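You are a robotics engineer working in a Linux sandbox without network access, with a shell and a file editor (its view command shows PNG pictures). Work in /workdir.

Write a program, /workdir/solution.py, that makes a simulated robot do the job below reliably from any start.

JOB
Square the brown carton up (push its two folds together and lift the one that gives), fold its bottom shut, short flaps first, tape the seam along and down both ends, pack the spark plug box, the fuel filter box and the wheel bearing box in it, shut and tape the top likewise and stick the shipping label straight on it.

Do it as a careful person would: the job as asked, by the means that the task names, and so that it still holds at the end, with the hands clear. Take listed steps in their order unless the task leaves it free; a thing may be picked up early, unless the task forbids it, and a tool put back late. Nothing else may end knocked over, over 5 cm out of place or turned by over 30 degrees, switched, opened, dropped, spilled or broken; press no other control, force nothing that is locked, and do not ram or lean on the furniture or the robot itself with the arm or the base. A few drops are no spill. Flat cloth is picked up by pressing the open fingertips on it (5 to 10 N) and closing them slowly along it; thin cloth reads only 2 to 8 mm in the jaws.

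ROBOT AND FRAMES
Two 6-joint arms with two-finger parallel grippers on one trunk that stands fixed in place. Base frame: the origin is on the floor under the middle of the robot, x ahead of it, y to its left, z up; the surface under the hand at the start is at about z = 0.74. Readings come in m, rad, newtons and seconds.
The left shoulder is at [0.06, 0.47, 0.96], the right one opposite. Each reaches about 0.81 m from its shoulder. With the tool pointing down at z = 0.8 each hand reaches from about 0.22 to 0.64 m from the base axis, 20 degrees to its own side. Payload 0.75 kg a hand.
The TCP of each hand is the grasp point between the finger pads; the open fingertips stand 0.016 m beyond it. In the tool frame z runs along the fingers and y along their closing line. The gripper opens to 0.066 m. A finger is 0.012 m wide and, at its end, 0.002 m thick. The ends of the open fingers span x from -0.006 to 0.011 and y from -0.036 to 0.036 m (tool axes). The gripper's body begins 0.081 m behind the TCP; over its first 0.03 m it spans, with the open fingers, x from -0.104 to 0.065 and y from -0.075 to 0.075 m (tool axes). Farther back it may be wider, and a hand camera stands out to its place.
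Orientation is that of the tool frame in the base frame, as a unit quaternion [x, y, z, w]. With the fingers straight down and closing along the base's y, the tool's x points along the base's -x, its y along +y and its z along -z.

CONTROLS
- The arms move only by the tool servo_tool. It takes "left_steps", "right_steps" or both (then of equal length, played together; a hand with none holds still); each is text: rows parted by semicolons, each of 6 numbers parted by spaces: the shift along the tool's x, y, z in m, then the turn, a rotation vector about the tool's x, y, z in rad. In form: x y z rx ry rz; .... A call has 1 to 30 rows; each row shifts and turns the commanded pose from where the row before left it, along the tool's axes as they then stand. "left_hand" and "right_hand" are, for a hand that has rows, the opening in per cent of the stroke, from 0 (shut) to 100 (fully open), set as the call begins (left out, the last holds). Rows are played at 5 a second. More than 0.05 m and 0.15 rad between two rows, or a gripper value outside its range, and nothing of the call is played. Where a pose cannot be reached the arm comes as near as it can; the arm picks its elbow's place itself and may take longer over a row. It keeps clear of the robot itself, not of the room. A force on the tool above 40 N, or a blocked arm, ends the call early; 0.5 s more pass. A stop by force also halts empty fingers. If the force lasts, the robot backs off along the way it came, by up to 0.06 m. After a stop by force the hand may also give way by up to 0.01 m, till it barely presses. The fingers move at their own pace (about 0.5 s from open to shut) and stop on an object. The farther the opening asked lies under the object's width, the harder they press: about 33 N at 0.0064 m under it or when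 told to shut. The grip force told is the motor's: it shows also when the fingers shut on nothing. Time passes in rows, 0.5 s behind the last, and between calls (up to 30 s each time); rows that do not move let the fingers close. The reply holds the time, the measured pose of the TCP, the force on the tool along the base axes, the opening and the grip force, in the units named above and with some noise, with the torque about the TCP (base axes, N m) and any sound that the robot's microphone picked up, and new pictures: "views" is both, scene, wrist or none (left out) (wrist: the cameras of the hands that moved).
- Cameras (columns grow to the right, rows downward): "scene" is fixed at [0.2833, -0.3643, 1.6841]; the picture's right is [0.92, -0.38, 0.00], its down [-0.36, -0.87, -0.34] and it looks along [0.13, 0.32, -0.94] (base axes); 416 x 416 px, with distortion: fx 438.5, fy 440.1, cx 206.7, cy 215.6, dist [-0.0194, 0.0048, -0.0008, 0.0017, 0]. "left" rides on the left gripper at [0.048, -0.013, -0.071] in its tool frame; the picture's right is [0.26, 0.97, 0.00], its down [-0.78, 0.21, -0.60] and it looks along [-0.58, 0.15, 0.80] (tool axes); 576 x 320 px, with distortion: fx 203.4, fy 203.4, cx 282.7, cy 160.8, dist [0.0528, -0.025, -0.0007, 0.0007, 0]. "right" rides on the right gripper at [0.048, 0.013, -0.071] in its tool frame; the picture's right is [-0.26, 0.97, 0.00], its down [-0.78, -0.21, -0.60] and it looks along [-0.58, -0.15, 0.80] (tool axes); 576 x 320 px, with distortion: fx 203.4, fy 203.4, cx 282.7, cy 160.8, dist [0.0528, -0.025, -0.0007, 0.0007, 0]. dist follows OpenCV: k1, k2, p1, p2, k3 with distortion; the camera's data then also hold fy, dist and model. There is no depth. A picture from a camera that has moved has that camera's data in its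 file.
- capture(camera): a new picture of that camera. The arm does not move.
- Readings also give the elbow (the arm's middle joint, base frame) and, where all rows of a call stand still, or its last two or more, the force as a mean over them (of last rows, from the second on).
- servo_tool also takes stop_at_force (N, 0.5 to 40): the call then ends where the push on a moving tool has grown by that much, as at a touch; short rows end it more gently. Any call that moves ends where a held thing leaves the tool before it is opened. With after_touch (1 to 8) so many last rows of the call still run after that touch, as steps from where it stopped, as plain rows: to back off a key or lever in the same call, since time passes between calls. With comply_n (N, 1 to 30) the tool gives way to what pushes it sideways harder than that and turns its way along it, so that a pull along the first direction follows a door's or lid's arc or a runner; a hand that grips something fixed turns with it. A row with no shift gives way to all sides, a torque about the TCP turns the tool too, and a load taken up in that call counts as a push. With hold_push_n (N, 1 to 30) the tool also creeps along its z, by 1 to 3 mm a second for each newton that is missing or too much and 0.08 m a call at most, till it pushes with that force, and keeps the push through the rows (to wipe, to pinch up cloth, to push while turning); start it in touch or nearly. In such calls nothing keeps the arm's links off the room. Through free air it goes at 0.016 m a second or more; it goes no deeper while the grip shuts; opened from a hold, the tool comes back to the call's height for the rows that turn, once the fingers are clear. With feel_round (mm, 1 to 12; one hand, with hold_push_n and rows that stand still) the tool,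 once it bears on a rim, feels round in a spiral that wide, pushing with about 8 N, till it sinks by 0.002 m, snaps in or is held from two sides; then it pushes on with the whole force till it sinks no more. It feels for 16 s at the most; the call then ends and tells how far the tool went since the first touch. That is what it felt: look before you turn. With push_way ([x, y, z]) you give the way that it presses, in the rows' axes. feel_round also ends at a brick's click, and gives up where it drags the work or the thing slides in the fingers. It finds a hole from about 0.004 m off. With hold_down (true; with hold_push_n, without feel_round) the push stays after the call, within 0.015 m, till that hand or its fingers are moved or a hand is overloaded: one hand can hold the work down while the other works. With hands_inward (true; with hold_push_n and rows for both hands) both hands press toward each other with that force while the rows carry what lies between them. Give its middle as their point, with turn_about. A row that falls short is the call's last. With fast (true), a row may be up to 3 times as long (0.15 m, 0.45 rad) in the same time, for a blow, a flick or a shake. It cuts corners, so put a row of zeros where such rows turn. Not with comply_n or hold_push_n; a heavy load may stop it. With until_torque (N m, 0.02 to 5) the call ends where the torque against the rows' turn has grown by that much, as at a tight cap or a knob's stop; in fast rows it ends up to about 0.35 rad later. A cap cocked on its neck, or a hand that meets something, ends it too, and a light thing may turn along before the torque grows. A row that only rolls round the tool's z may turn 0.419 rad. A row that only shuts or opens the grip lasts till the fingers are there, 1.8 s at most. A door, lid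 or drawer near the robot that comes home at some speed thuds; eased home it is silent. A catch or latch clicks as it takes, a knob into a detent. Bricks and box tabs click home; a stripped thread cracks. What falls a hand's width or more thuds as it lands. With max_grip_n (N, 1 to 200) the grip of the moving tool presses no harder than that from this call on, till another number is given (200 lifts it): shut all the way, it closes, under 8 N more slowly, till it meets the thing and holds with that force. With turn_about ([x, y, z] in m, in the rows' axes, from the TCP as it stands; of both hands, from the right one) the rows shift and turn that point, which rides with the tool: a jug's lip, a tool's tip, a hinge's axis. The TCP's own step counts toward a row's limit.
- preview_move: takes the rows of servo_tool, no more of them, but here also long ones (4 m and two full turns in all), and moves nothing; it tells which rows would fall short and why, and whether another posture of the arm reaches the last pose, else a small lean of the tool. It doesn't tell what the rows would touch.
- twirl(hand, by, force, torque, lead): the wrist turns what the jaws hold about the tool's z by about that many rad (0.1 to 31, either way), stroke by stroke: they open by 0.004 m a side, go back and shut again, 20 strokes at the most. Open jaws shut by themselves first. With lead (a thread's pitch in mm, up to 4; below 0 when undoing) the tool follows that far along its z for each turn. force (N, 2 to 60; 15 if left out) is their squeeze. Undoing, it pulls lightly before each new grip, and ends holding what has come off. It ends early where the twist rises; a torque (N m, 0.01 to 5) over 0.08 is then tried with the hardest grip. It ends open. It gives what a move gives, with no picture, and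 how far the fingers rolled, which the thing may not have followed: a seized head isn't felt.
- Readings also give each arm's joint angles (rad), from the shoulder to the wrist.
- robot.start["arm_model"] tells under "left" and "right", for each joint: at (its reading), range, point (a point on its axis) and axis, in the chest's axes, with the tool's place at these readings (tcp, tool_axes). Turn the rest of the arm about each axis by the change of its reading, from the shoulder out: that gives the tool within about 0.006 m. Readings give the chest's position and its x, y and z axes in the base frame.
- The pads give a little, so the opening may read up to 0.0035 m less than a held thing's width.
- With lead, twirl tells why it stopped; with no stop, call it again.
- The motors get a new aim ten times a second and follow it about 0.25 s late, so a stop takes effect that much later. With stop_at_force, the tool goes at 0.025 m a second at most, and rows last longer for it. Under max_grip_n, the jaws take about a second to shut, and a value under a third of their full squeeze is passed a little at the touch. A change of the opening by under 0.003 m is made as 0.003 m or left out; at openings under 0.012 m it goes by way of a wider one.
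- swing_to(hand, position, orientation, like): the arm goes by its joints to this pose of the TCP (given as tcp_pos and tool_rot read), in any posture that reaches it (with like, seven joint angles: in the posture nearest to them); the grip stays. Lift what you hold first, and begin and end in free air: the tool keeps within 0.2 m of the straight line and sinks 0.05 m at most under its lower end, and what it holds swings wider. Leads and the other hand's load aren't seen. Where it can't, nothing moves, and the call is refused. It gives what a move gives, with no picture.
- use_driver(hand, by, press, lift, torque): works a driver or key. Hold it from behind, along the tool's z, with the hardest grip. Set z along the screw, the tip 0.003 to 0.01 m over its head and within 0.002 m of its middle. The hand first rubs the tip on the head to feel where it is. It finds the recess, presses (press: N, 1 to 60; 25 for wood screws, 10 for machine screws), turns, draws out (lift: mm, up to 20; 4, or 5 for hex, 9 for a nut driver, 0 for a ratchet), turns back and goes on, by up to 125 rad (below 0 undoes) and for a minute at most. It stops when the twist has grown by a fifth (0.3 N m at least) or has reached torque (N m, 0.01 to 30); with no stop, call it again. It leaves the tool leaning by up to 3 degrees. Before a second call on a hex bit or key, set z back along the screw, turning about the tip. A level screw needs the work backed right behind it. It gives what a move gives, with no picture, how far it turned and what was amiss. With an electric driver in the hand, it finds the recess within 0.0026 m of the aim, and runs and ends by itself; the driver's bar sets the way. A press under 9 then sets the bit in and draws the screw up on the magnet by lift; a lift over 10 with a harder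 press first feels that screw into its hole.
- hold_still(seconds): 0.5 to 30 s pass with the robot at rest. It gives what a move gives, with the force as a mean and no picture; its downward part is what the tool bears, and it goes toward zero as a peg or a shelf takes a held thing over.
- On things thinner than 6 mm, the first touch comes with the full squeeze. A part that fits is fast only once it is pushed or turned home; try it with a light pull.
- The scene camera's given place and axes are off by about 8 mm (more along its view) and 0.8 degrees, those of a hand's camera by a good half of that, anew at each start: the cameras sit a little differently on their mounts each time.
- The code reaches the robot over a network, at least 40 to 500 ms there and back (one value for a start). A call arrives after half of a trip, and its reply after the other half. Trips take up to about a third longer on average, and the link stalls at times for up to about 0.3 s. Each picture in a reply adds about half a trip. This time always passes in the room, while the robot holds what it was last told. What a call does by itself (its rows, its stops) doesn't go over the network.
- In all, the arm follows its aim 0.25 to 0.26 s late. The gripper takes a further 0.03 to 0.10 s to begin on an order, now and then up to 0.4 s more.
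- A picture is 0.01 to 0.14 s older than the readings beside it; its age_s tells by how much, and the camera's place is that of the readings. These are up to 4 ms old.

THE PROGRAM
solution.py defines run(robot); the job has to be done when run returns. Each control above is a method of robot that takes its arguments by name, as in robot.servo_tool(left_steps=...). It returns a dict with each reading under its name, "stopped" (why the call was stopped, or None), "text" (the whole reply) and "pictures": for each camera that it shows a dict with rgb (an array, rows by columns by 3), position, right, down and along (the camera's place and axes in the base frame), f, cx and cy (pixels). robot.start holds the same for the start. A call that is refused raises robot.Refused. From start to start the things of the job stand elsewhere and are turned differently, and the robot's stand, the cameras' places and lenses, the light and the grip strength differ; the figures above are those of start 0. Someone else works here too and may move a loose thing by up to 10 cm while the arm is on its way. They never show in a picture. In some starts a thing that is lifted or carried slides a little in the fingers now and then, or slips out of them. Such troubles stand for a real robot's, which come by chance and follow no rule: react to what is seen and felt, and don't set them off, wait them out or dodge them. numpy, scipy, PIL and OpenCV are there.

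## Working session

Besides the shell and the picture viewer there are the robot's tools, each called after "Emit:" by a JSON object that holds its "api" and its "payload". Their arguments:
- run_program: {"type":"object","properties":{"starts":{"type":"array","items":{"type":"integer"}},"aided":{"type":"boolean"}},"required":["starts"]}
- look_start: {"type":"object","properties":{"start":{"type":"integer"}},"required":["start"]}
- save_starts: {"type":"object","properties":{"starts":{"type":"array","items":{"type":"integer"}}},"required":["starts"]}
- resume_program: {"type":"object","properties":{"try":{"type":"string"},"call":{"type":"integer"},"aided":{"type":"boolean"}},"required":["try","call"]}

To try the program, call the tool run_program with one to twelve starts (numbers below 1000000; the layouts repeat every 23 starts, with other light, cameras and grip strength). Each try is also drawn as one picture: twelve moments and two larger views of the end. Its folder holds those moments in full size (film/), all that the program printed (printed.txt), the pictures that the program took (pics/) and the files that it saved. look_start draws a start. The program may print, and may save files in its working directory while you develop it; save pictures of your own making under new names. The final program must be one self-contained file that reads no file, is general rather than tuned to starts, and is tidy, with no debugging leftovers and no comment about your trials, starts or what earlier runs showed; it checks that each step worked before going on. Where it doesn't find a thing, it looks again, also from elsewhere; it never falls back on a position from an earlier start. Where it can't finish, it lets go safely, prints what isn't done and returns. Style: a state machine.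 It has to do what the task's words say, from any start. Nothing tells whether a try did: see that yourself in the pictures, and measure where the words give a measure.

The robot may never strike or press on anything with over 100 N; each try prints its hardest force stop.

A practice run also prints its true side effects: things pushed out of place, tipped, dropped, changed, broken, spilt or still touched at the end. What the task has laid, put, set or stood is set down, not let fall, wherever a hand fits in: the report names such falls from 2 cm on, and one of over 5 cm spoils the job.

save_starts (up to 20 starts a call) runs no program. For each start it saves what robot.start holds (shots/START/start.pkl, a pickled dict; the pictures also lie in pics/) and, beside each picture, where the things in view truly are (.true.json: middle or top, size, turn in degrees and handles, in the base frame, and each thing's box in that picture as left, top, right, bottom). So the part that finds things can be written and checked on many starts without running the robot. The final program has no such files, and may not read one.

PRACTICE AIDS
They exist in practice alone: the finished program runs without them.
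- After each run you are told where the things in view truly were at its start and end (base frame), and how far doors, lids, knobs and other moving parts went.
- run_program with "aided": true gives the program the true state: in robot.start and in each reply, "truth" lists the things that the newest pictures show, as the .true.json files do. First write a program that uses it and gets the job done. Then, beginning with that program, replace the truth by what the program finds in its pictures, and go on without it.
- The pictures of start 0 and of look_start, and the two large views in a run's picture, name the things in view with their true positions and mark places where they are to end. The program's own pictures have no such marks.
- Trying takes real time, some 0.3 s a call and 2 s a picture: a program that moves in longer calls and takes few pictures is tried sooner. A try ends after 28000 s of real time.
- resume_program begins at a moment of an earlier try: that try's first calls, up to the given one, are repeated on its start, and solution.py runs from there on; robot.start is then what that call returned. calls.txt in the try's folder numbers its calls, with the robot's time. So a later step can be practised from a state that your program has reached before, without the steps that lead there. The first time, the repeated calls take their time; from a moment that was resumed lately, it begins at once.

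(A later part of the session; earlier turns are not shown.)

```bash
cd /workdir; cat src/p2_survey.py
```

```text
# ---------------------------------------------------------------- colours and edges

def ratios(view):
    """Brightness, and log ratios of red to green and green to blue, for each pixel."""
    if not hasattr(view, "ratios"):
        r, g, b = np.moveaxis(cv2.GaussianBlur(view.rgb.astype(np.float32), (0, 0), 1.0) + 4, 2, 0)
        view.ratios = g - 4, np.log(r / g), np.log(g / b)
    return view.ratios


def table_mask(view):
    light, rg, gb = ratios(view)
    return (rg < -0.07) & (gb > -0.1) & (gb < 0.35) & (light > 35)


def tan_mask(view):
    light, rg, gb = ratios(view)
    return (rg > 0.07) & (rg < 0.45) & (gb > 0.15) & (gb < 0.8) & (light > 45)


def pick(image, uv):
    return ndimage.map_coordinates(image, [uv[:, 1], uv[:, 0]], order=1, output=np.float32)


def ridge_points(image, least):
    """Sub-pixel places where the image rises most steeply, and the way it rises there."""
    gx, gy = (cv2.GaussianBlur(cv2.Sobel(image, cv2.CV_32F, i, 1 - i) / 8, (0, 0), 0.7) for i in (1, 0))
    slope = np.hypot(gx, gy)
    v, u = np.nonzero(slope > least)
    uv, peak = np.column_stack([u, v]).astype(float), slope[v, u]
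    way = np.column_stack([gx[v, u], gy[v, u]]) / peak[:, None]
    before, after = pick(slope, uv - way), pick(slope, uv + way)
    keep = (peak > before) & (peak >= after)
    uv += way * (0.5 * (before - after) / np.minimum(before - 2 * peak + after, -1e-9))[:, None]
    return uv[keep], way[keep]


def tan_edges(view):
    """Rays to the border between card or wood and the table, and its inward normals."""
    r, g, _ = np.moveaxis(cv2.GaussianBlur(view.rgb.astype(np.float32), (0, 0), 1.0), 2, 0)
    uv, way = ridge_points((r - g) / cv2.GaussianBlur(r + g + 8, (0, 0), 3), 0.018)
    keep = ((pick(tan_mask(view).astype(np.float32), uv + 3.5 * way) > 0.9)
            & (pick(table_mask(view).astype(np.float32), uv - 3.5 * way) > 0.9))
    if not keep.any():
        return np.zeros((0, 3)), np.zeros((0, 2))
    return view.sights(uv[keep][::3]), way[keep][::3]


# ---------------------------------------------------------------- survey

class Slab:
    """A flat tan thing on the table: the flat carton or a board.

    Each stretch of its outline is given as: outward normal, from and to along the side, and the
    distance out and height of its upper and of its lower edge.
    """

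    def __init__(self, size, stretches, near, reach, yaws):
        self.size, self.near, self.reach, self.yaws = size, near, reach, yaws
        self.normals = np.array([s[0] for s in stretches])
        self.figures = np.array([s[1:] for s in stretches])
        self.place = None

    def sides(self, place, eye):
        """Both ends and the outward normal of each stretch, as seen from the eye."""
        frame = flat(*place, TABLE)
        eye = frame.inv() @ eye
        first, last, out1, z1, out2, z2 = self.figures.T
        out = self.normals @ eye
        upper = (out1 - out) / (eye[2] - z1) > (out2 - out) / (eye[2] - z2)
        middle = self.normals * np.where(upper, out1, out2)[:, None] + np.where(upper, z1, z2)[:, None] * Z
        along = abs(self.normals[:, [1, 0, 2]])
        return (frame @ (middle + along * first[:, None]), frame @ (middle + along * last[:, None]),
                self.normals @ frame.R.T)


def board(size, near):
    a, b = size[0] / 2, size[1] / 2
    stretches = [(n, -along, along, out, 0.006, out, 0.0005) for n, out, along in
                 ((X, a, b), (-X, a, b), (Y, b, a), (-Y, b, a))]
    return Slab(size, stretches, near, 0.16, (-90, 90))


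def flat_carton():
    stretches = [(Y, -0.045, 0.045, 0.185, 0.006, 0.185, 0.0005), (-Y, -0.045, 0.045, 0.185, 0.012, 0.185, 0.005)]
    for n in (X, -X):
        flap = sorted(n[0] * vec(0.055, 0.12))
        stretches += [(n, 0.04, 0.18, 0.1225, 0.009, 0.1258, 0.002), (n, -0.03, 0.03, 0.1258, 0.012, 0.1258, 0.0005),
                      (n, -0.18, -0.04, 0.1258, 0.012, 0.1225, 0.003),
                      (Y, *flap, 0.182, 0.006, 0.182, 0.0005), (-Y, *flap, 0.182, 0.012, 0.182, 0.005)]
    return Slab((0.252, 0.366), stretches, (0.45, 0.02), 0.16, (-45, 46))


class Plan:
    """A level grid of points over the table."""

    def __init__(self, low, high, step):
        self.step = step
        self.xs, self.ys = (np.arange(a, b, step) for a, b in zip(low, high))
        self.x, self.y = np.meshgrid(self.xs, self.ys, indexing="ij")

    def warp(self, view, image, z):
        points = np.stack([self.x, self.y, np.full_like(self.x, z)], -1)
        return view.sample(image.astype(np.float32), points, self.x.shape)

    def box_kernel(self, size, yaw, rim):
        """Masks of a turned rectangle and of a rim round it."""
        n = int((math.hypot(*size) / 2 + rim) / self.step) + 1
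        x, y = np.meshgrid(*[np.arange(-n, n + 1) * self.step] * 2, indexing="ij")
        c, s = math.cos(yaw), math.sin(yaw)
        out = np.maximum(abs(c * x + s * y) - size[0] / 2, abs(c * y - s * x) - size[1] / 2)
        return (out <= 0).astype(np.float32), ((out > 0) & (out < rim)).astype(np.float32), out

    def best(self, score, allowed):
        i = np.unravel_index(np.argmax(np.where(allowed, score, -np.inf)), score.shape)
        return score[i], self.x[i], self.y[i]


def correlate(image, kernel):
    return cv2.filter2D(image, -1, kernel, borderType=cv2.BORDER_CONSTANT)


def guess_slabs(views, slabs):
    """Rough places of the slabs, from a plan of tan and table votes."""
    plan = Plan((0.1, -0.7), (0.9, 0.7), 0.005)
    tan = sum(plan.warp(v, tan_mask(v), BOARD_TOP) for v in views)
    table = sum(plan.warp(v, table_mask(v), BOARD_TOP) for v in views)
    bare, wood = table / (tan + table + 0.5), tan / (tan + table + 0.5)
    for slab in slabs:
        allowed = np.hypot(plan.x - slab.near[0], plan.y - slab.near[1]) < slab.reach
        found = []
        for yaw in np.arange(*slab.yaws, 3) * DEG:
            inside, rim, out = plan.box_kernel(slab.size, yaw, 0.02)
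            border = inside * (out > -0.02)
            score = (correlate(bare, rim / rim.sum() - inside / inside.sum() - border / border.sum())
                     + correlate(wood, border / border.sum()))
            found.append((*plan.best(score, allowed), yaw))
        score, *slab.place = max(found)
        if score < 0.5:
            raise Trouble("the flat carton and the two boards were not all seen")
        local = flat(*slab.place).inv() @ np.stack([plan.x, plan.y, 0 * plan.x], -1)
        taken = (abs(local[..., :2]) < vec(*slab.size) / 2).all(-1)
        bare[taken], wood[taken] = 0.5, 0.0


def outlines(slabs, places, eye):
    return [np.vstack(part) for part in zip(*(s.sides(p, eye) for s, p in zip(slabs, places)))]


def side_planes(start, end, eye):
    normals = np.cross(start - eye, end - eye)
    return normals / np.linalg.norm(normals, axis=1, keepdims=True)


def match_sides(pose, rays, inward, sides, gate):
    """For each edge ray the side that it belongs to, or -1."""
    start, end, outward = sides
    planes = side_planes(start, end, pose.p)
    planes *= -np.sign((planes * outward).sum(1))[:, None]
    rays = rays @ pose.R.T
    hits = pose.p + rays * ((BOARD_TOP - pose.p[2]) / np.minimum(rays[:, 2:], -1e-3))
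    along = ((hits[:, None] - start) * (end - start)).sum(2) / ((end - start) ** 2).sum(1)
    facing = (planes @ pose.R)[:, :2]
    facing /= np.linalg.norm(facing, axis=1, keepdims=True)
    miss = abs(rays @ planes.T)
    miss[(abs(along - 0.5) > 0.5 + 0.3 * gate / np.linalg.norm(end - start, axis=1))
         | (inward @ facing.T < 0.9)] = np.inf
    return np.where(miss.min(1) < gate, miss.argmin(1), -1)


def calibrate(body, views, slabs):
    """Fits the errors of both arms and all cameras, and the slabs' places, to the edges in the views."""
    arm_spread = np.r_[0.02, 0.01, 0.012, 0.05, 0.04, 0.025, [0.005] * 3, 0.006, 0.01, 0.002, [0.005] * 3, [0.006] * 3]
    spread = np.r_[arm_spread, arm_spread, 0.005, 0.005, 0.012, [0.009] * 3, [1.0] * 3 * len(slabs)]
    spans = {body.left: slice(0, 18), body.right: slice(18, 36), None: slice(36, 42)}
    prior = np.r_[np.zeros(42), np.ravel([s.place for s in slabs])]
    edges = [tan_edges(v) for v in views]

    def misses(x, view, rays, which):
        pose = view.placed(x[spans[view.arm]])
        start, end, _ = outlines(slabs, x[42:].reshape(-1, 3), view.told.p)
        return ((rays @ pose.R.T) * side_planes(start, end, pose.p)[which]).sum(1) * view.focal[0]

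    x = prior.copy()
    for gate in (30, 24, 18, 13, 9, 6, 4, 3, 2.5, 2.5):
        H, g = np.diag(spread ** -2), (x - prior) / spread ** 2
        shares = []
        for view, (rays, inward) in zip(views, edges):
            view.pose = view.placed(x[spans[view.arm]])
            sides = outlines(slabs, x[42:].reshape(-1, 3), view.pose.p)
            which = match_sides(view.pose, rays, inward, sides, gate / view.focal[0])
            shares.append(((which >= 0).sum(), len(which)))
            rays, which = rays[which >= 0], which[which >= 0]
            r = misses(x, view, rays, which)
            columns = np.r_[np.arange(42)[spans[view.arm]], 42:len(x)]
            J = np.column_stack([misses(x + 1e-5 * np.eye(len(x))[c], view, rays, which) - r for c in columns]) / 1e-5
            weight = 0.15 / (1 + (3 * r / gate) ** 2) / (gate / 2.5) ** 2
            H[np.ix_(columns, columns)] += J.T @ (J * weight[:, None])
            g[columns] += J.T @ (weight * r)
        x -= np.linalg.solve(H, g)
    for arm in body.arms.values():
        arm.errors = x[spans[arm]].copy()
    body.scene_errors = x[36:42].copy()
    for view in views:
        view.pose = view.placed(x[spans[view.arm]])
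    for slab, place in zip(slabs, x[42:].reshape(-1, 3)):
        slab.place = place
    return np.array(shares)


def make_slabs():
    return [flat_carton(), board((0.35, 0.16), (0.48, 0.35)), board((0.35, 0.22), (0.45, -0.32))]


REST = vec(-0.25, -0.55, 2.1, 0.0, 1.45, -0.25)
SURVEY = np.array([[-0.1, -0.62, 2.72, 0.88, 0.62, -2.67], [0.47, 0.66, 1.12, -0.36, 1.72, -2.66],
                   [0.8, 0.15, 1.86, -0.09, 1.02, -2.01], [1.45, -0.12, 2.28, -1.48, 1.39, -1.31],
                   [0.53, 0.13, 2.0, -0.58, 0.57, -0.91], [0.7, -0.14, 2.55, 1.94, 0.48, -0.6],
                   [0.56, 0.3, 1.58, 0.39, 1.71, -0.1], [0.95, -0.11, 2.12, 0.13, 0.63, 0.89],
                   [0.18, 0.18, 1.89, 1.17, 1.17, 1.93], [0.54, 0.56, 1.17, 0.04, 1.48, 2.02]])


def survey(body):
    """Looks at the table from many sides, calibrates, and returns the slabs and the views."""
    arms = (body.left, body.right)
    for arm in arms:
        body.swing(arm, REST)
    views = [body.look("scene")]
    for q in SURVEY:
        body.sweep({arm: q for arm in arms})
        body.call("hold_still", seconds=0.5)
        views += [body.look(arm.name) for arm in arms]
    body.sweep({arm: REST for arm in arms})
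    slabs = make_slabs()
    for _ in range(2):
        guess_slabs(views, slabs)
        shares = calibrate(body, views, slabs)
    return slabs, views, shares
```

```bash
cd /workdir; for f in dev/harness.py dev/load.py dev/steps.py dev/world.py dev/t4.py dev/geo.py dev/t22.py dev/t23.py dev/use.sh dev/lg.sh; do echo "### $f"; cat $f; done
```

```text
### dev/harness.py
from load import *
import traceback
class Proxy:
    def __init__(s,robot,n=0):
        s._r=robot; s.start=robot.start; s.Refused=robot.Refused; s.n=n; s.truth={}; s.t0=time.time(); s.clock=0; s.body=None; s.take(robot.start,'start',{})
    def take(s,r,name,kw):
        s.fresh={t['name']:t for t in r.get('truth') or []}; s.truth.update(s.fresh); s.clock=r.get('clock',s.clock); s.last=r
        e={k:v for k,v in r.items() if k!='pictures'}; e.update(call=name,kw=kw,n=s.n,wall=time.time()-s.t0,pics={})
        if s.body: e['arms']={h:dict(goal=a.goal.copy(),errors=a.errors.copy(),sent=a.sent.p.copy(),sentR=a.sent.R.copy(),push=a.push.copy()) for h,a in s.body.arms.items()}; e['scene_errors']=s.body.scene_errors
        for c,p in (r.get('pictures') or {}).items():
            e['pics'][c]={k:v for k,v in p.items() if k!='rgb'}; fn='p%04d_%s.png'%(s.n,c); e['pics'][c]['file']=fn
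            cv2.imwrite(fn,p['rgb'][...,::-1])
        with open('log.pkl','ab') as f: pickle.dump(e,f)
        for line in r.get('text','').split('\n'):
            if not line.startswith(('clock','left','right','chest','pictures','truth','taken')) and line.strip(): say('  #%d %s'%(s.n,line[:200]))
        return r
    def __getattr__(s,name):
        def f(**kw):
            r=getattr(s._r,name)(**kw); s.n+=1; return s.take(r,name,kw)
        return f
_log=[]
def say(*a):
    if not _log: _log.append(open('log.txt','w'))
    print(*a,file=_log[0],flush=True)
class NS: pass
def begin(robot,ck=None):
    if ck is None:
        px=Proxy(robot); body=Body(px); st=NS()
    else:
        body,st,n=pickle.load(open('/workdir/runs/'+ck+'.pkl','rb')); px=Proxy(robot,n); body.robot=px; body.read(robot.start)
    px.body=body; return body,st
def mark(body,st,name):
    px=body.robot; body.robot=None
    pickle.dump((body,st,px.n),open(name+'.pkl','wb')); body.robot=px; say('MARK',name,'call',px.n,'t',px.clock,'wall %.0f'%(time.time()-px.t0))
def rep(body,tag=''):
    px=body.robot; out=[]
    for a in body.arms.values():
        out.append('%s e%s F%s w%.0f'%(a.name[0],np.round((a.pose.p-a.target.p)*1000).astype(int).tolist(),np.round(a.force).astype(int).tolist(),a.width*1000))
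    T=px.fresh; c=''
    for n,t in sorted(T.items()):
        if 'now' in t: w=n.split(); c+=' %s%s:%.0f'%(w[2][0].upper(),w[3][0],t['now'])
    if 'brown carton' in T: t=T['brown carton']; c+=' C%s y%.0f t%s'%(t['centre'],t['yaw'],t['tilt'])
    say('%d %s'%(px.n,tag),*out,'|',c)
def snap(body,tag='',*cams):
    V=[body.look(c) for c in cams or ['scene']]; rep(body,tag); return V
def guarded(f):
    def run(robot):
        try: f(robot)
        except Exception: say(traceback.format_exc()[-900:])
    return run
def peek(b,arm,eye,tgt,low=0.80,keep=None,pitch=-0.3,go=True):
    """put the arm's camera at eye, looking at tgt (a little above the fingers)"""
    if not hasattr(arm,'seat'): arm.seat=b.look(arm.name).seat
    pts=np.vstack([HAND_BODY,finger_points(arm.width)]); best=[]
    for roll in np.arange(0,360,15)*DEG:
        T=Pose(eye,aim(vec(*tgt)-vec(*eye),vec(1,0.01,0.013))@rz(roll)@rx(pitch))@arm.seat.inv(); P=T@pts
        if P[:,2].min()>low and arm.room(T)>0.1 and (keep is None or keep(P)): best.append((abs(arm.ik(T)-arm.goal).max(),roll,T))
    if not best: say('no peek',eye); return None
    T=min(best,key=lambda x:x[0])[2]
    if go: b.sweep({arm:arm.ik(T)}); b.call('hold_still',seconds=0.5); return b.look(arm.name)
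    return T
def cpose(b):
    """true pose of the carton from its walls: x from right wall to left wall, z along the tube (toward the top flaps)"""
    T=b.robot.fresh; g=lambda n:T.get('brown carton '+n)
    return {n:vec(*t['centre']) for n in ('left wall','right wall','back wall') for t in [g(n)] if t},{n:vec(*t['axis']) for n in ('left wall','right wall','back wall') for t in [g(n)] if t}
### dev/load.py
import glob,pickle,json,time,os,sys
for _f in sorted(glob.glob('/workdir/src/p*.py')): exec(compile(open(_f).read(),_f,'exec'))
np.set_printoptions(precision=4,suppress=True,linewidth=170)
def readlog(d):
    out=[]
    with open(d+'/log.pkl','rb') as f:
        while True:
            try: e=pickle.load(f); out.append({**(out[-1] if out else {}),**e})
            except EOFError: return out
class Fake:
    class Refused(Exception): pass
    def __init__(s,start): s.start=start
def logviews(d,body=None):
    L=readlog(d); body=body or Body(Fake(L[0])); V=[]
    for e in L:
        body.read(e)
        if 'arms' in e:
            for h,a in e['arms'].items(): body.arms[h].errors=a['errors']
            body.scene_errors=e['scene_errors']
        for c,p in e['pics'].items():
            v=View({**p,'rgb':cv2.imread(d+'/'+p['file'])[...,::-1].copy()},body.arms.get(c)); v.file=p['file']; v.e=e
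            v.pose=v.placed(body.scene_errors if v.arm is None else v.arm.errors); V.append(v)
    return body,V
### dev/steps.py
from geo import *
from t4 import palm,tilt
def short2(K,side,d,h,y,tau,lean,width=STROKE):
    """inner fingertip d inside the hinge and h above it, y toward the other side; lean: toward the middle"""
    R=ry(-side*lean*DEG)@aim(vec(0,-side*math.sin(tau*DEG),-math.cos(tau*DEG)),side*Y)
    inner=-np.sign(R[0,1])*side
    return K@Pose(vec(side*(0.11-d),-side*y,0.0475+h)-R@vec(0.002,inner*(width/2+0.002),TIP),R)
SH=[(-0.03,0.10,0.0,48,20),(-0.028,0.063,0.004,44,20),(-0.008,0.063,0.004,42,20),(0.018,0.058,0.004,36,12),(0.04,0.046,0.002,28,3),(0.05,0.032,0.0,25,0),(0.05,0.026,0.036,25,0),(0.044,0.0,0.04,25,0),(0.033,-0.028,0.04,25,0)]
SF=[(0,0),(0,0),(-2,-2),(-3,-2.5),(-2.5,-2.5),(-1.8,-3),(-1.6,-3),(0,-4),(2.5,-3)]
def level(K,side,d,h,pitch,x=0.0):
    R=aim(vec(0,-side*math.cos(pitch*DEG),-math.sin(pitch*DEG)),-Z)
    return K@Pose(vec(x,side*(0.075-d),0.051+h)-R@vec(0.006,0,TIP),R)
LG=[(-0.03,0.058,12),(-0.004,0.058,12),(0.017,0.056,12),(0.037,0.046,13),(0.052,0.028,14),(0.058,0.008,40)]
if __name__=='__main__':
    K=flat(0.415,0.04,25*DEG,0.866)
    for k in SH+[(0.008,-0.028,0.04,25,0,0.012)]:
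        a=max(0,math.degrees(math.atan2(k[0],k[1]))); O=panels(K,(a,a,0,0)); P={s:short2(K,s,*k) for s in (1,-1)}; w=k[5] if len(k)>5 else STROKE
        print(k,'a %.0f'%a,[(near(O,P[r.side]@BODY),near(O,P[r.side]@finger_points(w)),round(r.room(P[r.side])/DEG)) for r in (LA,RA)],'apart %.0f'%(1000*apart(P[1],P[-1],w,w)))
    for wr in (1,-1):
      for k in LG:
        a=max(0,math.degrees(math.atan2(k[0],k[1]))); O=panels(K,(90,90,a,a)); P={s:level(K,s,*k) for s in (1,-1)}
        print(wr,k,'a %.0f'%a,[(near(O,P[r.side]@BODY),round(r.room(P[r.side],wr)/DEG),(r.ik(P[r.side],wr)[3:]/DEG).round()) for r in (LA,RA)],'apart %.0f'%(1000*apart(P[1],P[-1],bl=wr,br=wr)))
    for arm in (LA,RA):
        P=[]
        for s in np.linspace(0,1,19):
            a=s*90*DEG; k=flat(0.433,0.02,0).toward(K,s); k.p[2]=TABLE+0.113*math.cos(a)+0.126*math.sin(a)
            P.append(palm(k@Pose(R=ry(a)),arm.side,-70*DEG,tilt(-70*DEG+a),0.0785))
        check(arm,P+[P[-1].back(0.04)],wrist=-1)
def arc(a,r): a*=DEG; return r*math.sin(a)-0.0035*math.cos(a), r*math.cos(a)+0.0035*math.sin(a)
def FF(a,r,M=0.22): a*=DEG; return -M/r*math.cos(a),-M/r*math.sin(a)
def touch(R,point,normal,at=0.0):
    """tip (at: place along the closing line) rests on the surface point"""
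    m=normal@R
    return Pose(point+normal*(0.006*abs(m[0])+0.001*abs(m[1]))-R@vec(0.004,at,TIP),R)
def slant(heading,tau,up=-1):
    z=vec(math.cos(heading*DEG)*math.sin(tau*DEG),math.sin(heading*DEG)*math.sin(tau*DEG),-math.cos(tau*DEG))
    return aim(z,up*Z)
def lflap(K,side,x,a,r,tau=50,off=0.0):
    d,h=arc(a,r); n=vec(0,side*math.cos(a*DEG),math.sin(a*DEG))
    return K@touch(slant(-100 if side>0 else 57,tau),vec(x,side*(0.075-d),0.051+h)+off*n,n)
def straddle(K,x,y,width,tau=50,lift=0.0):
    R=slant(57,tau); far=np.sign(R[0,1]); h=unit(np.cross(R[:,1]*far,Z))
    P=touch(turn(h*-lift/0.066)@R,vec(x,y,0.0545+lift*width/0.132),Z)
    return K@P
GUN=np.column_stack([-Z,-X,Y])
def gun_at(K,x,z,lean,y=0.0): return K@Pose((x,y,z),ry(lean*DEG)@GUN)
G0=Pose((0.620,0.290,0.775))
HG=G0.inv()@tip_at(vec(0.442,0.323,0.753),DOWN)
def rolled(G,a,lift=0.0):
    piv=Pose((0,0.113,-0.027)); return (G@piv@Pose(R=rx(-a*DEG))@piv.inv()).shifted(lift*Z)
def cyl(c,r): return np.array([(c[0]+r*math.cos(t),c[1]+r*math.sin(t),z) for t in np.arange(0,6.28,0.2) for z in (-0.027,0,0.027)])
GUNP=np.vstack([cyl((-0.106,0.06),0.053),cyl((0,0),0.012),lattice((-0.295,0.0225,-0.018),(-0.165,0.0435,0.018),0.01)])
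HG=G0.inv()@tip_at(vec(0.430,0.323,0.755),DOWN@rz(math.pi))
COM=vec(-0.115,0.05,0)
def track(s):
    """roller centre (x,z), outward normal angle; s = length along the card from the middle of the top"""
    r=0.012; a=0.1125; top=0.0545; sg=np.sign(s) or 1; u=abs(s); ph=np.clip((u-a)/r,0,math.pi/2)
    return sg*(min(u,a)+(r+0.001)*math.sin(ph)),top+r*math.cos(ph)-max(0,u-a-r*math.pi/2),sg*ph
def lay(K,H,s,lean,N,drag=1.0,off=0.0):
    x,z,ph=track(s); n=K.R@vec(math.sin(ph),0,math.cos(ph)); t=K.R@vec(math.cos(ph),0,-math.sin(ph))
    G=gun_at(K,x,z,lean).shifted(off*n); F=-N*n+drag*(0.25*N+1.0)*t; P=G@H
    M=(np.cross(G.p-P.p,F)+np.cross(G@COM-P.p,3.8*Z))@P.R[:,2]
    return P@Pose(R=rz(2.5*DEG*M)),F
def side_hold(K,x,y=-0.06,depth=0.0):
    return K@touch(slant(90,50),vec(x,y,0.0545-depth),Z)
### dev/world.py
from load import *
from truth0 import truth,flatpose
def obstacles(S,G):
    """S: spares board frame (x along .35), G: gun centre frame"""
    return dict(feeder=Block(S@flat(0.094,-0.02,0),0.142,0.12,0.082),red=Block(S@flat(-0.125,-0.03,0),0.026,0.088,0.032),green=Block(S@flat(-0.05,-0.055,0),0.036,0.07,0.04),
      blue=Block(S@flat(-0.045,0.055,0),0.048,0.048,0.03),handle=Block(G@flat(-0.089,-0.017,0),0.13,0.022,0.053),roll=Block(G@flat(0.035,0.01,0),0.106,0.106,0.064),roller=Block(G@flat(0.12,-0.035,0),0.07,0.056,0.063),
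      table=Block(flat(0.6,0,0),0.7,1.6,0.0),leaflet=Block(flat(0.8,-0.03,0),0.2,0.44,0.265))
def worlds():
    out={}
    for s in range(21):
        T=truth(s)
        if 'spares board' not in T: continue
        t=T['spares board']; S=flat(*t['centre'][:2],(t['yaw']+90)*DEG)
        g=T.get('red tape gun'); G=flat(*g['centre'][:2],g['yaw']*DEG) if g else flat(0.45,0.325,0)
        out[s]=obstacles(S,G)
    return out
W=worlds()
def check(arm,poses,width=STROKE,skip=(),tag='',wrist=1):
    pts=np.vstack([HAND_BODY,finger_points(width)]); P=np.vstack([p@pts for p in poses]); o={}
    for s,w in W.items():
        for k,b in w.items():
            if k in skip: continue
            d=b.distance(P).min()
            if d<o.get(k,(0.02,))[0]: o[k]=(round(d,3),s)
    Q=[arm.ik(p,wrist) for p in poses]; room=min(arm.room(p,wrist) for p in poses)
    if any(q is None for q in Q): print(tag,arm.name,'UNREACHABLE',[i for i,q in enumerate(Q) if q is None]); return
    Q=np.array(Q)/DEG
    print(tag,arm.name,'room %.0f jump %.0f'%(room/DEG,abs(np.diff(Q,axis=0)).max() if len(Q)>1 else 0),Q.min(0).round(),Q.max(0).round(),{k:(float(v[0]),v[1]) for k,v in o.items()})
LA,RA=Arm('left'),Arm('right')
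### dev/t4.py
from world import *
def palm(K,side,lean,t,half,out=0.0):
    """K: frame with y across the squeezed walls; tool x points against w"""
    n=side*Y; w=ry(lean)@Z
    Rt=aim(-(n*math.cos(t)+w*math.sin(t)),-w)
    corner=vec(-0.004 if t>0 else 0.010,0,TIP)
    return K@Pose(n*(half+out)-w*(corner[0]+0.004)-Rt@corner,Rt)
def tilt(lean,most=25*DEG,dip=0.2):
    c=math.cos(lean)
    return min(most,math.asin(min(1,dip/c))) if c>1e-3 else most
if __name__=='__main__':
  for x,y in ((0.42,0.02),(0.40,0.05)):
    for l0 in (-90,-70,-55):
        for arm in (LA,RA):
            for wr in (1,-1):
                P=[]
                for s in np.linspace(0,1,19):
                    a=s*90*DEG; K=Pose((x,y,TABLE+0.113*math.cos(a)+0.126*math.sin(a)),ry(a))
                    P.append(palm(K,arm.side,l0*DEG,tilt(l0*DEG+a),0.0785))
                check(arm,P,tag='%.2f %.2f lean %d wr %d'%(x,y,l0,wr),wrist=wr)
### dev/geo.py
from world import *
from scipy.spatial import cKDTree
class Box:
    def __init__(s,frame,half): s.frame=frame; s.half=vec(*half)
    distance=Block.distance
def panels(K,up=(0,0,0,0),down=(0,0)):
    """K at wall centre; up: near,far,left,right flap angles (deg); down: short,long"""
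    o={}
    for n,yaw,d,w,h,a,a2 in (('near',180,0.11,0.075,0.0475,up[0],down[0]),('far',0,0.11,0.075,0.0475,up[1],down[0]),('left',90,0.075,0.11,0.051,up[2],down[1]),('right',-90,0.075,0.11,0.051,up[3],down[1])):
        F=K@Pose(R=rz(yaw*DEG))
        o[n+'W']=Box(F@Pose((d+0.00175,0,0)),(0.00175,w,h))
        o[n+'F']=Box(F@Pose((d,0,h),ry(-a*DEG))@Pose((0.00175,0,0.0375)),(0.00175,w-0.003,0.0375))
        o[n+'D']=Box(F@Pose((d,0,-h),ry(a2*DEG))@Pose((0.00175,0,-0.0375)),(0.00175,w-0.003,0.0375))
    return o
def dense(lo,hi): return lattice(lo,hi,0.006)
CAM=vec(0.052,0,-0.078)
def shell(P,lo,hi): 
    P=dense(lo,hi); return P[((abs(P-lo)<1e-6)|(abs(P-hi)<1e-6)).any(1)]
BODY=np.vstack([shell(0,(-0.03,-0.075,-0.105),(0.03,0.075,-0.075)),shell(0,(0.04,-0.027,-0.09),(0.064,0.027,-0.066)),shell(0,(-0.11,-0.022,-0.14),(-0.06,0.022,-0.09)),shell(0,(-0.033,-0.033,-0.23),(0.033,0.033,-0.105))])
def limb(arm,pose,wrist):
    q=arm.ik(pose,wrist); _,p,_=arm.chain(q); return np.linspace(p[2],p[3],16)
def near(obs,P):
    d,k=min((b.distance(P).min(),k) for k,b in obs.items()); return '%s %.0f'%(k,d*1000)
def apart(PL,PR,wl=STROKE,wr=STROKE,bl=1,br=1,extra=None):
    A=PL@np.vstack([BODY,finger_points(wl)]); B=PR@np.vstack([BODY,finger_points(wr)])
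    if extra is not None: A=np.vstack([A,extra])
    d=cKDTree(A).query(B)[0].min()
    try:
        a,b=limb(LA,PL,bl),limb(RA,PR,br)
        d=min(d,cKDTree(A).query(b)[0].min()-0.035,cKDTree(B).query(a)[0].min()-0.035,cKDTree(a).query(b)[0].min()-0.07)
    except Exception: pass
    return d
def short(K,side,d,h,y,tau,beta,width=STROKE):
    """inner fingertip d inside the hinge, h above it"""
    R=aim(vec(math.tan(beta*DEG) if side>0 else 0,-side*math.tan(tau*DEG),-1),side*Y)
    inner=-np.sign(R[0,1])*side
    return K@Pose(vec(side*(0.11-d),-side*y,0.0475+h)-R@vec(-0.002,inner*width/2,TIP),R)
SHORT=[(-0.035,0.09,0.01,54,28),(-0.035,0.058,0.01,46,22),(0.012,0.052,0.01,38,16),(0.04,0.04,0.022,32,12),(0.04,0.0,0.043,28,12),(0.036,-0.028,0.043,27,12)]
def long_(K,side,x,d,h,tau,skew=0,width=0.0):
    R=rz(skew*DEG)@aim(vec(0,-side*math.sin(tau*DEG),-math.cos(tau*DEG)),side*Y)
    return K@Pose(vec(x,side*(0.075-d),0.051+h)-R@vec(0.010,0,TIP),R)
if __name__=='__main__':
    K=flat(0.419,0.027,0,0.866)
    for k in SHORT[:2]: print([round(r.room(short(K,r.side,*k))/DEG) for r in (LA,RA)])
    for k in ((-0.02,0.055,50),(0.03,0.045,45),(0.055,0.004,45)):
        a=max(0,math.degrees(math.atan2(k[0],k[1]))); O=panels(K,(90,90,a,a)); P={s:long_(K,s,0,*k) for s in (1,-1)}
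        print(k,'a %.0f'%a,[(near(O,P[r.side]@BODY),round(r.room(P[r.side])/DEG)) for r in (LA,RA)],'apart %.0f'%(1000*apart(P[1],P[-1])))
### dev/t22.py
from steps import *
def low(a):
    c=np.array([(x,0,z) for x in (-0.1135,0.1135) for z in (-0.126,0.0545)])@ry(a).T; return -c[:,2].min()
for hd1,cx,cy in ((28,0.415,0.04),):
  for d in (1,-1):
   for l0 in (-180,-150,-120,-90):
    l0*=d
    out=[]
    for arm in (LA,RA):
      for wr in (1,-1):
        P=[]
        for s in np.linspace(0,1,25):
            a=d*s*math.pi; k=flat(0.409,0.044,35*DEG).toward(flat(cx,cy,hd1*DEG),s); k.p[2]=TABLE+low(a)+0.015*(0<s<1)
            P.append(palm(k@Pose(R=ry(a))@Pose((0,0,-0.012)),arm.side,l0*DEG,math.asin(0.2)*np.clip(3*math.cos(l0*DEG+a),-1,1),0.0785))
        if min(arm.room(p,wr) for p in P)>0: check(arm,P,tag='dir %d l0 %d wr %d'%(d,l0,wr),wrist=wr)
### dev/t23.py
from steps import *
H=Pose((0,0,0.007))@HG
for cx,cy in ((0.415,0.04),(0.41,0.01),(0.41,-0.02),(0.43,0.01)):
  for hd in (15,20,25,30,35):
    o=[]
    for zc in (0.866,0.7945):
        K=flat(cx,cy,hd*DEG,zc)
        l0=150 if zc>0.8 else -30
        o.append('palm %3.0f %3.0f'%tuple(a.room(palm(K@Pose((0,0,-0.012 if zc>0.8 else 0.012)),a.side,l0*DEG,math.asin(0.2)*np.sign(math.cos(l0*DEG)),0.0785),-1)/DEG for a in (LA,RA)))
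        G=gun_at(K,0.1255,0.01,72); N=gun_at(K,-0.135,0.01,-50); lo=np.vstack([N@H@BODY,N@GUNP]); m=lo[:,0]<0.17
        o.append('far %3.0f end %s near %3.0f low %.3f hold %3.0f |'%(LA.room(G@H,-1)/DEG,(G@vec(-0.295,0.022,0)).round(2),LA.room(N@H,-1)/DEG,lo[m,2].min(),RA.room(straddle(K,0.03,0,0.066))/DEG))
    print(cx,cy,hd,*o)
for s in range(21):
    T=truth(s); t=T.get('carton leaflet'); 
    if t: print(s,t['centre'],t['yaw'],t['size'])
### dev/use.sh
#!/bin/bash
printf "import sys; sys.path.insert(0,'/workdir/dev')\n" > /workdir/solution.py; cat /workdir/dev/$1.py >> /workdir/solution.py; date
### dev/lg.sh
#!/bin/bash
# show the log of the newest run (or $1)
d=${1:-$(ls -d /workdir/runs/* | tail -1)}; cut -c1-${2:-190} $d/log.txt | sed 's/ [BFLR][bt]:-\?0\b//g'
```

```bash
cd /workdir; for f in e4 e5 e15 e16 e18 e19 e20 e21; do echo "### $f"; cat dev/$f.py; done
```

```text
### e4
from harness import *
@guarded
def run(robot):
    b,st=begin(robot,'009_start20/down'); L,R=b.left,b.right
    snap(b,'start')
    def fork(side,y,z,tilt):
        Rt=aim(vec(0,-side*math.sin(tilt),-math.cos(tilt)),side*Y)
        return C@Pose(vec(0,y,z+max(0,0.012*math.sin(tilt)-z))-Rt@vec(-0.002,0,TIP),Rt)
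    def tips(): return [np.round((C.inv()@(a.pose@vec(-0.002,0,TIP)))*1000,1).tolist() for a in (L,R)]
    def opened():
        w=[t['now'] for t in b.robot.fresh.values() if 'right wall' in t['name']]
        if w and w[0]>3: 
            snap(b,'opened'); mark(b,st,'open'); return True
    for tl,t,hA in ((16,16,3),(16,8,2),(20,0,2),(16,22,6.5)):
        c=b.robot.truth['brown carton']; yaw=(c['yaw']+90)*DEG; C=flat(*c['centre'][:2],yaw,TABLE)@Pose((0,-0.075,0))
        tl*=DEG; t*=DEG; hA/=1000; hB=0
        b.move({L:fork(1,0.193,0.015,tl),R:fork(-1,-0.193,0.015,t)},speed=0.03)
        b.move({L:fork(1,0.191,hB,tl),R:fork(-1,-0.191,hA,t)},speed=0.03); b.settle(R,within=0.0007); rep(b,'off %.0f %.0f %.4f'%(tl/DEG,t/DEG,hA)); say(tips())
        b.move({L:fork(1,0.184,hB,tl),R:fork(-1,-0.183,hA,t)},speed=0.02,push={L:-3*Z})
        F=24
        b.press({L:-F*C.R[:,1]-5*Z,R:F*C.R[:,1]}); rep(b,'F %d'%F); say(tips())
        for dz in (0.004,0.008,0.014,0.025):
            b.move({R:fork(-1,-0.183,hA+dz,t)},speed=0.02); rep(b,'dz %.3f'%dz); say(tips())
            if opened(): return
        b.move({R:fork(-1,-0.183,hA+0.002,t)},speed=0.03)
        b.press({L:0*Y,R:0*Y})
        b.move({L:L.target.shifted(0.008*Y),R:R.target.shifted(-0.008*Y)},speed=0.03)
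    snap(b,'end')
### e5
from harness import *
@guarded
def run(robot):
    b,st=begin(robot,'015_start20/a60'); L,R=b.left,b.right
    C=flat(0.467,0.027,0,TABLE)
    def fork(side,y,z,tilt):
        Rt=aim(vec(0,-side*math.sin(tilt),-math.cos(tilt)),side*Y)
        return C@Pose(vec(0,y,z+max(0,0.012*math.sin(tilt)-z))-Rt@vec(-0.002,0,TIP),Rt)
    def both(a,f,y0,tl,tr,out=0):
        a*=DEG; f*=DEG; s=math.sin(a/2)
        return {L:fork(1,y0+0.22*math.cos(f)+0.002*s+out,0.22*math.sin(f)+0.001,tl*DEG),
                R:fork(-1,y0-0.148*math.cos(a-f)-0.003*s-out,-0.001+0.15*math.sin(a-f),tr*DEG)}
    u=C.R[:,1]; last=vec(60,11,-0.0525,27,8)
    for F,*k in ((3,90,22,-0.09,36,8),(3,115,35,-0.11,44,12),(3,130,41,-0.12,50,16),(3,140,45,-0.13,54,20),(2,125,27,-0.135,56,16),(1,112,12,-0.14,58,12),(0.5,102,0,-0.14,58,8),(0,92,0,-0.14,58,8)):
        P=[both(*x) for x in np.linspace(last,k,4)[1:]]; last=k
        b.move({L:[p[L] for p in P],R:[p[R] for p in P]},speed=0.06,push={L:-F*u,R:F*u}); rep(b,'a %d %d'%tuple(k[:2]))
        if k[0] in (140,102): snap(b,''); mark(b,st,'a%d'%k[0])
    b.move({L:L.target.shifted(0.02*u+0.02*Z),R:R.target.shifted(-0.06*u)},speed=0.04); snap(b,'off')
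    b.move({L:L.target.shifted(0.03*u+0.12*Z),R:R.target.shifted(0.08*Z)})
    b.call('hold_still',seconds=5); snap(b,'later'); mark(b,st,'sq')
### e15
from harness import *
from e6 import clear
from t4 import palm,tilt
@guarded
def run(robot):
    b,st=begin(robot,'016_start20/a140'); L,R=b.left,b.right; P=(L,R); snap(b)
    def fork(side,y,z,tilt,x):
        Rt=aim(vec(0,-side*math.sin(tilt),-math.cos(tilt)),side*Y)
        return Pose(vec(x,y,TABLE+max(z,0.003+0.012*math.sin(tilt)))-Rt@vec(-0.002,0,TIP),Rt)
    def both(a,f,y0,tl,tr,x,low):
        a*=DEG; f*=DEG; s=math.sin(a/2)
        return {L:fork(1,y0+0.22*math.cos(f)+0.003*s,0.22*math.sin(f)+0.001-low,tl*DEG,x),
                R:fork(-1,y0-0.148*math.cos(a-f)-0.003*s,-0.001+0.15*math.sin(a-f)-low,tr*DEG,x)}
    last=vec(137,45,-0.103,54,20,0.467,0)
    for F,*k in ((2,120,45,-0.07,45,28,0.455,0.003),(1.5,105,50,-0.02,35,32,0.44,0.006),(1,95,58,0.03,30,38,0.43,0.008),(0.5,88,70,0.07,28,42,0.43,0.008),(0,84,81,0.095,28,42,0.43,0.008)):
        Q=[both(*x) for x in np.linspace(last,k,4)[1:]]; last=k
        c=clear([p[a] for p in Q for a in P])
        if c[0]<0.002: say('clear',c); return
        b.move({L:[p[L] for p in Q],R:[p[R] for p in Q]},speed=0.06,push={L:-F*Y,R:F*Y}); rep(b,'a %d %d'%tuple(k[:2]))
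    b.move({L:L.target.shifted(0.03*Y),R:R.target.shifted(-0.02*Y+0.01*Z)},speed=0.04); snap(b,'off')
    b.move({L:L.target.shifted(0.06*Y+0.03*Z),R:R.target.shifted(-0.04*Y+0.15*Z)}); b.sweep({a:REST for a in P}); snap(b,'rest'); mark(b,st,'lying')
    T=b.robot.fresh; c0=vec(*T['brown carton']['centre']); c1=vec(*T['brown carton back wall']['centre']); yaw=(T['brown carton']['yaw']+90)*DEG; say(c0,c1,yaw)
    K0=flat(*((c0+c1)/2)[:2],0,TABLE+0.113)@Pose((0,-0.012,0)); l0=-70*DEG
    hold=lambda K,a,s,out=0: palm(K,a.side,l0,tilt(l0+s*90*DEG),0.0785,out)
    def at(s):
        a=s*90*DEG; k=K0.toward(flat(0.42,0.03,0),min(1,2*s)); k.p[2]=TABLE+0.113*math.cos(a)+0.126*math.sin(a)+0.015
        return k@Pose(R=ry(a))
    c=clear([hold(K0,a,0,0.04) for a in P]); say(c)
    if c[0]<0.004: return
    b.sweep({a:a.ik(hold(K0,a,0,0.05).shifted(0.12*Z),-1) for a in P}); b.move({a:hold(K0,a,0,0.04) for a in P}); b.settle(L,R)
    b.move({a:hold(K0,a,0) for a in P},speed=0.03); rep(b,'touch')
    b.press({a:-a.side*14*Y for a in P}); snap(b,'squeezed'); mark(b,st,'held')
    b.move({a:hold(at(0),a,0) for a in P},speed=0.04)
    for s0 in (0,0.5):
        b.move({a:[hold(at(s),a,s) for s in s0+np.arange(1,6)*0.1] for a in P},speed=0.08,spin=0.4); rep(b,'s %.1f'%(s0+0.5))
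        if abs(b.left.pose.p-b.left.target.p).max()>0.012: return
    snap(b,'turned')
    b.move({a:a.target.shifted(-0.015*Z) for a in P},speed=0.02); rep(b,'down')
    b.press({a:0*Z for a in P})
    b.move({a:a.target.shifted(0.03*a.side*Y) for a in P},speed=0.03); snap(b,'off')
    b.move({a:a.target.shifted(0.05*a.side*Y+0.15*Z) for a in P}); b.sweep({a:REST for a in P}); snap(b,'rest'); mark(b,st,'up')
### e16
from harness import *
from e6 import clear
from t4 import palm,tilt
@guarded
def run(robot):
    b,st=begin(robot,'040_start20/lying'); L,R=b.left,b.right; P=(L,R); snap(b)
    K0=flat(0.433,0.02,0,TABLE+0.113); l0=-70*DEG
    hold=lambda K,a,s,out=0: palm(K,a.side,l0,tilt(l0+s*90*DEG),0.0785,out)
    def at(s):
        a=s*90*DEG; k=K0.toward(flat(0.42,0.03,0),min(1,2*s)); k.p[2]=TABLE+0.113*math.cos(a)+0.126*math.sin(a)+0.015
        return k@Pose(R=ry(a))
    c=clear([hold(K0,a,0,0.04) for a in P]); say(c)
    if c[0]<0.004: return
    b.sweep({a:a.ik(hold(K0,a,0,0.05).shifted(0.12*Z),-1) for a in P}); b.move({a:hold(K0,a,0,0.045) for a in P}); b.settle(L,R)
    b.move({a:hold(K0,a,0) for a in P},speed=0.03); rep(b,'touch')
    b.press({a:-a.side*14*Y for a in P}); snap(b,'squeezed'); mark(b,st,'held')
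    b.move({a:hold(at(0),a,0) for a in P},speed=0.04)
    for s0 in (0,0.5):
        b.move({a:[hold(at(s),a,s) for s in s0+np.arange(1,6)*0.1] for a in P},speed=0.08,spin=0.4); rep(b,'s %.1f'%(s0+0.5))
        if abs(b.left.pose.p-b.left.target.p).max()>0.012: return
    snap(b,'turned')
    b.move({a:a.target.shifted(-0.015*Z) for a in P},speed=0.02); rep(b,'down')
    b.press({a:0*Z for a in P})
    b.move({a:a.target.shifted(0.03*a.side*Y) for a in P},speed=0.03); snap(b,'off')
    b.move({a:a.target.shifted(0.05*a.side*Y+0.15*Z) for a in P}); b.sweep({a:REST for a in P}); snap(b,'rest'); mark(b,st,'up')
### e18
from harness import *
from t4 import palm,tilt
from steps import short2,SH,SF,level,LG
def where(b):
    t=b.robot.fresh['brown carton']; c=vec(*t['centre']); yaw=wrap(t['yaw']*DEG,math.pi)
    return Pose(c,rz(yaw))@Pose((0,-0.0768,0))
@guarded
def run(robot):
    b,st=begin(robot,'041_start20/held'); L,R=b.left,b.right; P=(L,R)
    K0=flat(0.433,0.02,0,TABLE+0.113); l0=-70*DEG; K1=flat(0.415,0.04,25*DEG)
    hold=lambda K,a,s,out=0: palm(K,a.side,l0,tilt(l0+s*90*DEG),0.0785,out)
    def at(s):
        a=s*90*DEG; k=K0.toward(K1,min(1,2*s)); k.R=rz(25*DEG*max(0,2*s-1)); k.p[2]=TABLE+0.113*math.cos(a)+0.126*math.sin(a)+0.015
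        return k@Pose(R=ry(a))
    b.move({a:hold(at(0),a,0) for a in P},speed=0.04)
    for s0 in (0,0.5):
        b.move({a:[hold(at(s),a,s) for s in s0+np.arange(1,6)*0.1] for a in P},speed=0.08,spin=0.4,push={a:-a.side*14*at(s0+0.5).R[:,1] for a in P}); rep(b,'s %.1f'%(s0+0.5))
        if abs(b.left.pose.p-b.left.target.p).max()>0.012: return
    n=K1.R[:,1]
    b.move({a:a.target.shifted(-0.015*Z) for a in P},speed=0.02); rep(b,'down')
    b.press({a:0*Z for a in P})
    b.move({a:a.target.shifted(0.03*a.side*n) for a in P},speed=0.03); snap(b,'off'); mark(b,st,'off')
    b.move({a:a.target.shifted(0.03*a.side*n+0.15*Z) for a in P}); b.sweep({a:REST for a in P}); snap(b,'rest'); mark(b,st,'up')
    K=where(b); say(K.p,K.yaw/DEG); K.p[2]=0.866
    b.sweep({a:a.ik(short2(K,a.side,*SH[0]).shifted(0.12*a.side*n+0.03*Z)) for a in P})
    b.move({a:[short2(K,a.side,*k) for k in SH[:2]] for a in P}); b.settle(*P); snap(b,'beside')
    for k,F in zip(SH[2:],SF[2:]):
        b.move({a:short2(K,a.side,*k) for a in P},speed=0.04,push={a:K.R@vec(a.side*F[0],0,F[1]) for a in P}); rep(b,str(k))
        if max(abs(a.pose.p-a.target.p).max() for a in P)>0.014: snap(b,'stuck'); return
    snap(b,'125'); mark(b,st,'s125')
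    w=0.012
    b.play({a:[a.goal]*7 for a in P},left_hand=w/STROKE*100,right_hand=w/STROKE*100,max_grip_n=15,push={a:-1*Z for a in P})
    snap(b,'pinched'); mark(b,st,'pinched')
    b.play({a:[a.goal]*4 for a in P},left_hand=100,right_hand=100,max_grip_n=200,push={a:0*Z for a in P}); rep(b,'open')
    b.move({a:[short2(K,a.side,0.033,0.0,0.04,25,0),short2(K,a.side,0.033,0.04,0.03,25,0),short2(K,a.side,0.02,0.10,0,48,10)] for a in P},speed=0.06); snap(b,'out'); mark(b,st,'short')
### e19
from harness import *
from steps import short2,SH,SF,level,LG
from e18 import where
@guarded
def run(robot):
    b,st=begin(robot,'045_start20/up'); L,R=b.left,b.right; P=(L,R)
    K=flat(0.4145,0.0374,25*DEG,0.866); n=K.R[:,1]
    b.sweep({a:a.ik(short2(K,a.side,*SH[0]).shifted(0.12*a.side*n+0.03*Z)) for a in P})
    b.move({a:[short2(K,a.side,*k) for k in SH[:2]] for a in P}); b.settle(*P); snap(b,'beside'); mark(b,st,'beside')
    for k,F in zip(SH[2:6],SF[2:6]):
        b.move({a:short2(K,a.side,*k) for a in P},speed=0.04,push={a:K.R@vec(a.side*F[0],0,F[1]) for a in P})
    snap(b,'60'); mark(b,st,'s60')
    for d in (0.015,-0.015):
        b.move({a:a.target.shifted(d*n) for a in P},speed=0.03); snap(b,'both %.3f'%d)
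    for d in (0.008,0.008,-0.008,-0.008):
        b.move({a:a.target.shifted(d*n*a.side) for a in P},speed=0.03); snap(b,'own %.3f'%d)
    b.move({a:short2(K,a.side,0.02,0.10,0,40,0) for a in P},speed=0.04,push={a:0*Z for a in P}); snap(b,'off')
### e20
from harness import *
from steps import short2,SH,SF,level,LG
from e18 import where
def arc(a,r): a*=DEG; return r*math.sin(a)-0.0035*math.cos(a), r*math.cos(a)+0.0035*math.sin(a)
def F(a,r,M=0.22): a*=DEG; return -M/r*math.cos(a),-M/r*math.sin(a)
@guarded
def run(robot):
    b,st=begin(robot,'046_start20/s60'); L,R=b.left,b.right; P=(L,R)
    K=flat(0.4145,0.0374,25*DEG,0.866); n=K.R[:,1]
    def go(ks,f=(0,0),speed=0.04):
        b.move({a:[short2(K,a.side,*k) for k in ks] for a in P},speed=speed,push={a:K.R@vec(a.side*f[0],0,f[1]) for a in P})
    go([(*arc(45,0.062),0,25,0),(*arc(30,0.062),0,25,0),(*arc(15,0.062),0,25,0)]); snap(b,'lifted')
    K=where(b); K.p[2]=0.866; say(K.p,K.yaw/DEG)
    y=0.034
    go([(*arc(15,0.06),y,25,0),(*arc(33,0.06),y,25,0)])
    go([(*arc(a,0.06),y,25,0) for a in (45,57,68)],F(68,0.06)); rep(b,'68')
    go([(*arc(a,0.058),y,25,0) for a in (80,92)],F(92,0.058)); snap(b,'92'); mark(b,st,'s92')
    for amp in (0.006,0.01):
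        if max(a.pose.p[2]-a.target.p[2] for a in P)<0.005: break
        go([(*arc(92,0.058),y+s*amp,25,0) for s in (-1,1,0)],F(92,0.058),0.025); snap(b,'wiggled')
    else: return
    go([(0.04,-0.012,y,25,0),(0.033,-0.028,y,25,0)],(2.5,-3)); snap(b,'125'); mark(b,st,'s125')
    w=0.012
    b.move({a:short2(K,a.side,0.03,-0.028,y,25,0) for a in P},push={a:-1*Z for a in P})
    b.play({a:[a.goal]*7 for a in P},left_hand=w/STROKE*100,right_hand=w/STROKE*100,max_grip_n=15)
    snap(b,'pinched'); mark(b,st,'pinched')
    b.play({a:[a.goal]*4 for a in P},left_hand=100,right_hand=100,max_grip_n=200,push={a:0*Z for a in P}); rep(b,'open')
    go([(0.033,0.0,y,25,0),(0.033,0.04,0.03,25,0),(0.02,0.10,0,48,10)],speed=0.06); snap(b,'out'); mark(b,st,'short')
### e21
from harness import *
from steps import *
from e18 import where
@guarded
def run(robot):
    b,st=begin(robot,'047_start20/s125'); L,R=b.left,b.right; P=(L,R)
    K=flat(0.4132,0.0368,29*DEG,0.866); n=K.R[:,1]; y=0.034
    def go(ks,f=(0,0),speed=0.04):
        b.move({a:[short2(K,a.side,*k) for k in ks] for a in P},speed=speed,push={a:K.R@vec(a.side*f[0],0,f[1]) for a in P})
    go([(0.033,-0.03,y,25,0)],(0,-1)); w=0.009
    for _ in range(3):
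        try: b.play({a:[a.goal]*4 for a in P},left_hand=w/STROKE*100,right_hand=w/STROKE*100,max_grip_n=18); break
        except Lost: pass
    b.call('hold_still',seconds=2); snap(b,'pinched')
    b.play({a:[a.goal]*4 for a in P},left_hand=100,right_hand=100,max_grip_n=200,push={a:0*Z for a in P}); rep(b,'open')
    go([(0.033,-0.02,y,25,0),(0.033,0.0,y,25,0),(0.033,0.04,0.03,25,0),(0.02,0.10,0,48,10)],speed=0.06); rep(b,'out'); b.swing(L,L.goal); b.swing(R,R.goal); snap(b,'out'); mark(b,st,'short')
    K=where(b); K.p[2]=0.866; say(K.p,K.yaw/DEG); st.K=K
    r={L:0.052,R:0.06}; n=K.R[:,1]
    b.move({a:[lflap(K,a.side,0.03,0,r[a],off=0.03).shifted(0.06*Z),lflap(K,a.side,0.03,0,r[a],off=0.015)] for a in P},left_hand=0,right_hand=0); b.settle(*P)
    for A in ((0,12),(25,40),(55,70),(80,90)):
        f=FF(A[-1],0.058,0.25)
        b.move({a:[lflap(K,a.side,0.03,x,r[a]) for x in A] for a in P},speed=0.035,push={a:a.side*f[0]*n+f[1]*Z for a in P}); rep(b,str(A))
        if max(abs(a.pose.p-a.target.p).max() for a in P)>0.012: snap(b,'stuck'); return
    snap(b,'shut'); mark(b,st,'shut')
    b.move({R:straddle(K,0.03,-0.015,0.066,lift=0.008)},speed=0.005,right_hand=100); b.move({R:[straddle(K,0.03,-0.003,0.066,lift=0.008),straddle(K,0.03,0,0.066)]},speed=0.02); rep(b,'straddle')
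    b.press({R:-11*Z,L:0*Z}); b.move({L:L.target.back(0.1).shifted(0.05*Z)},left_hand=100); snap(b,'held','scene','left','right'); mark(b,st,'held')
```

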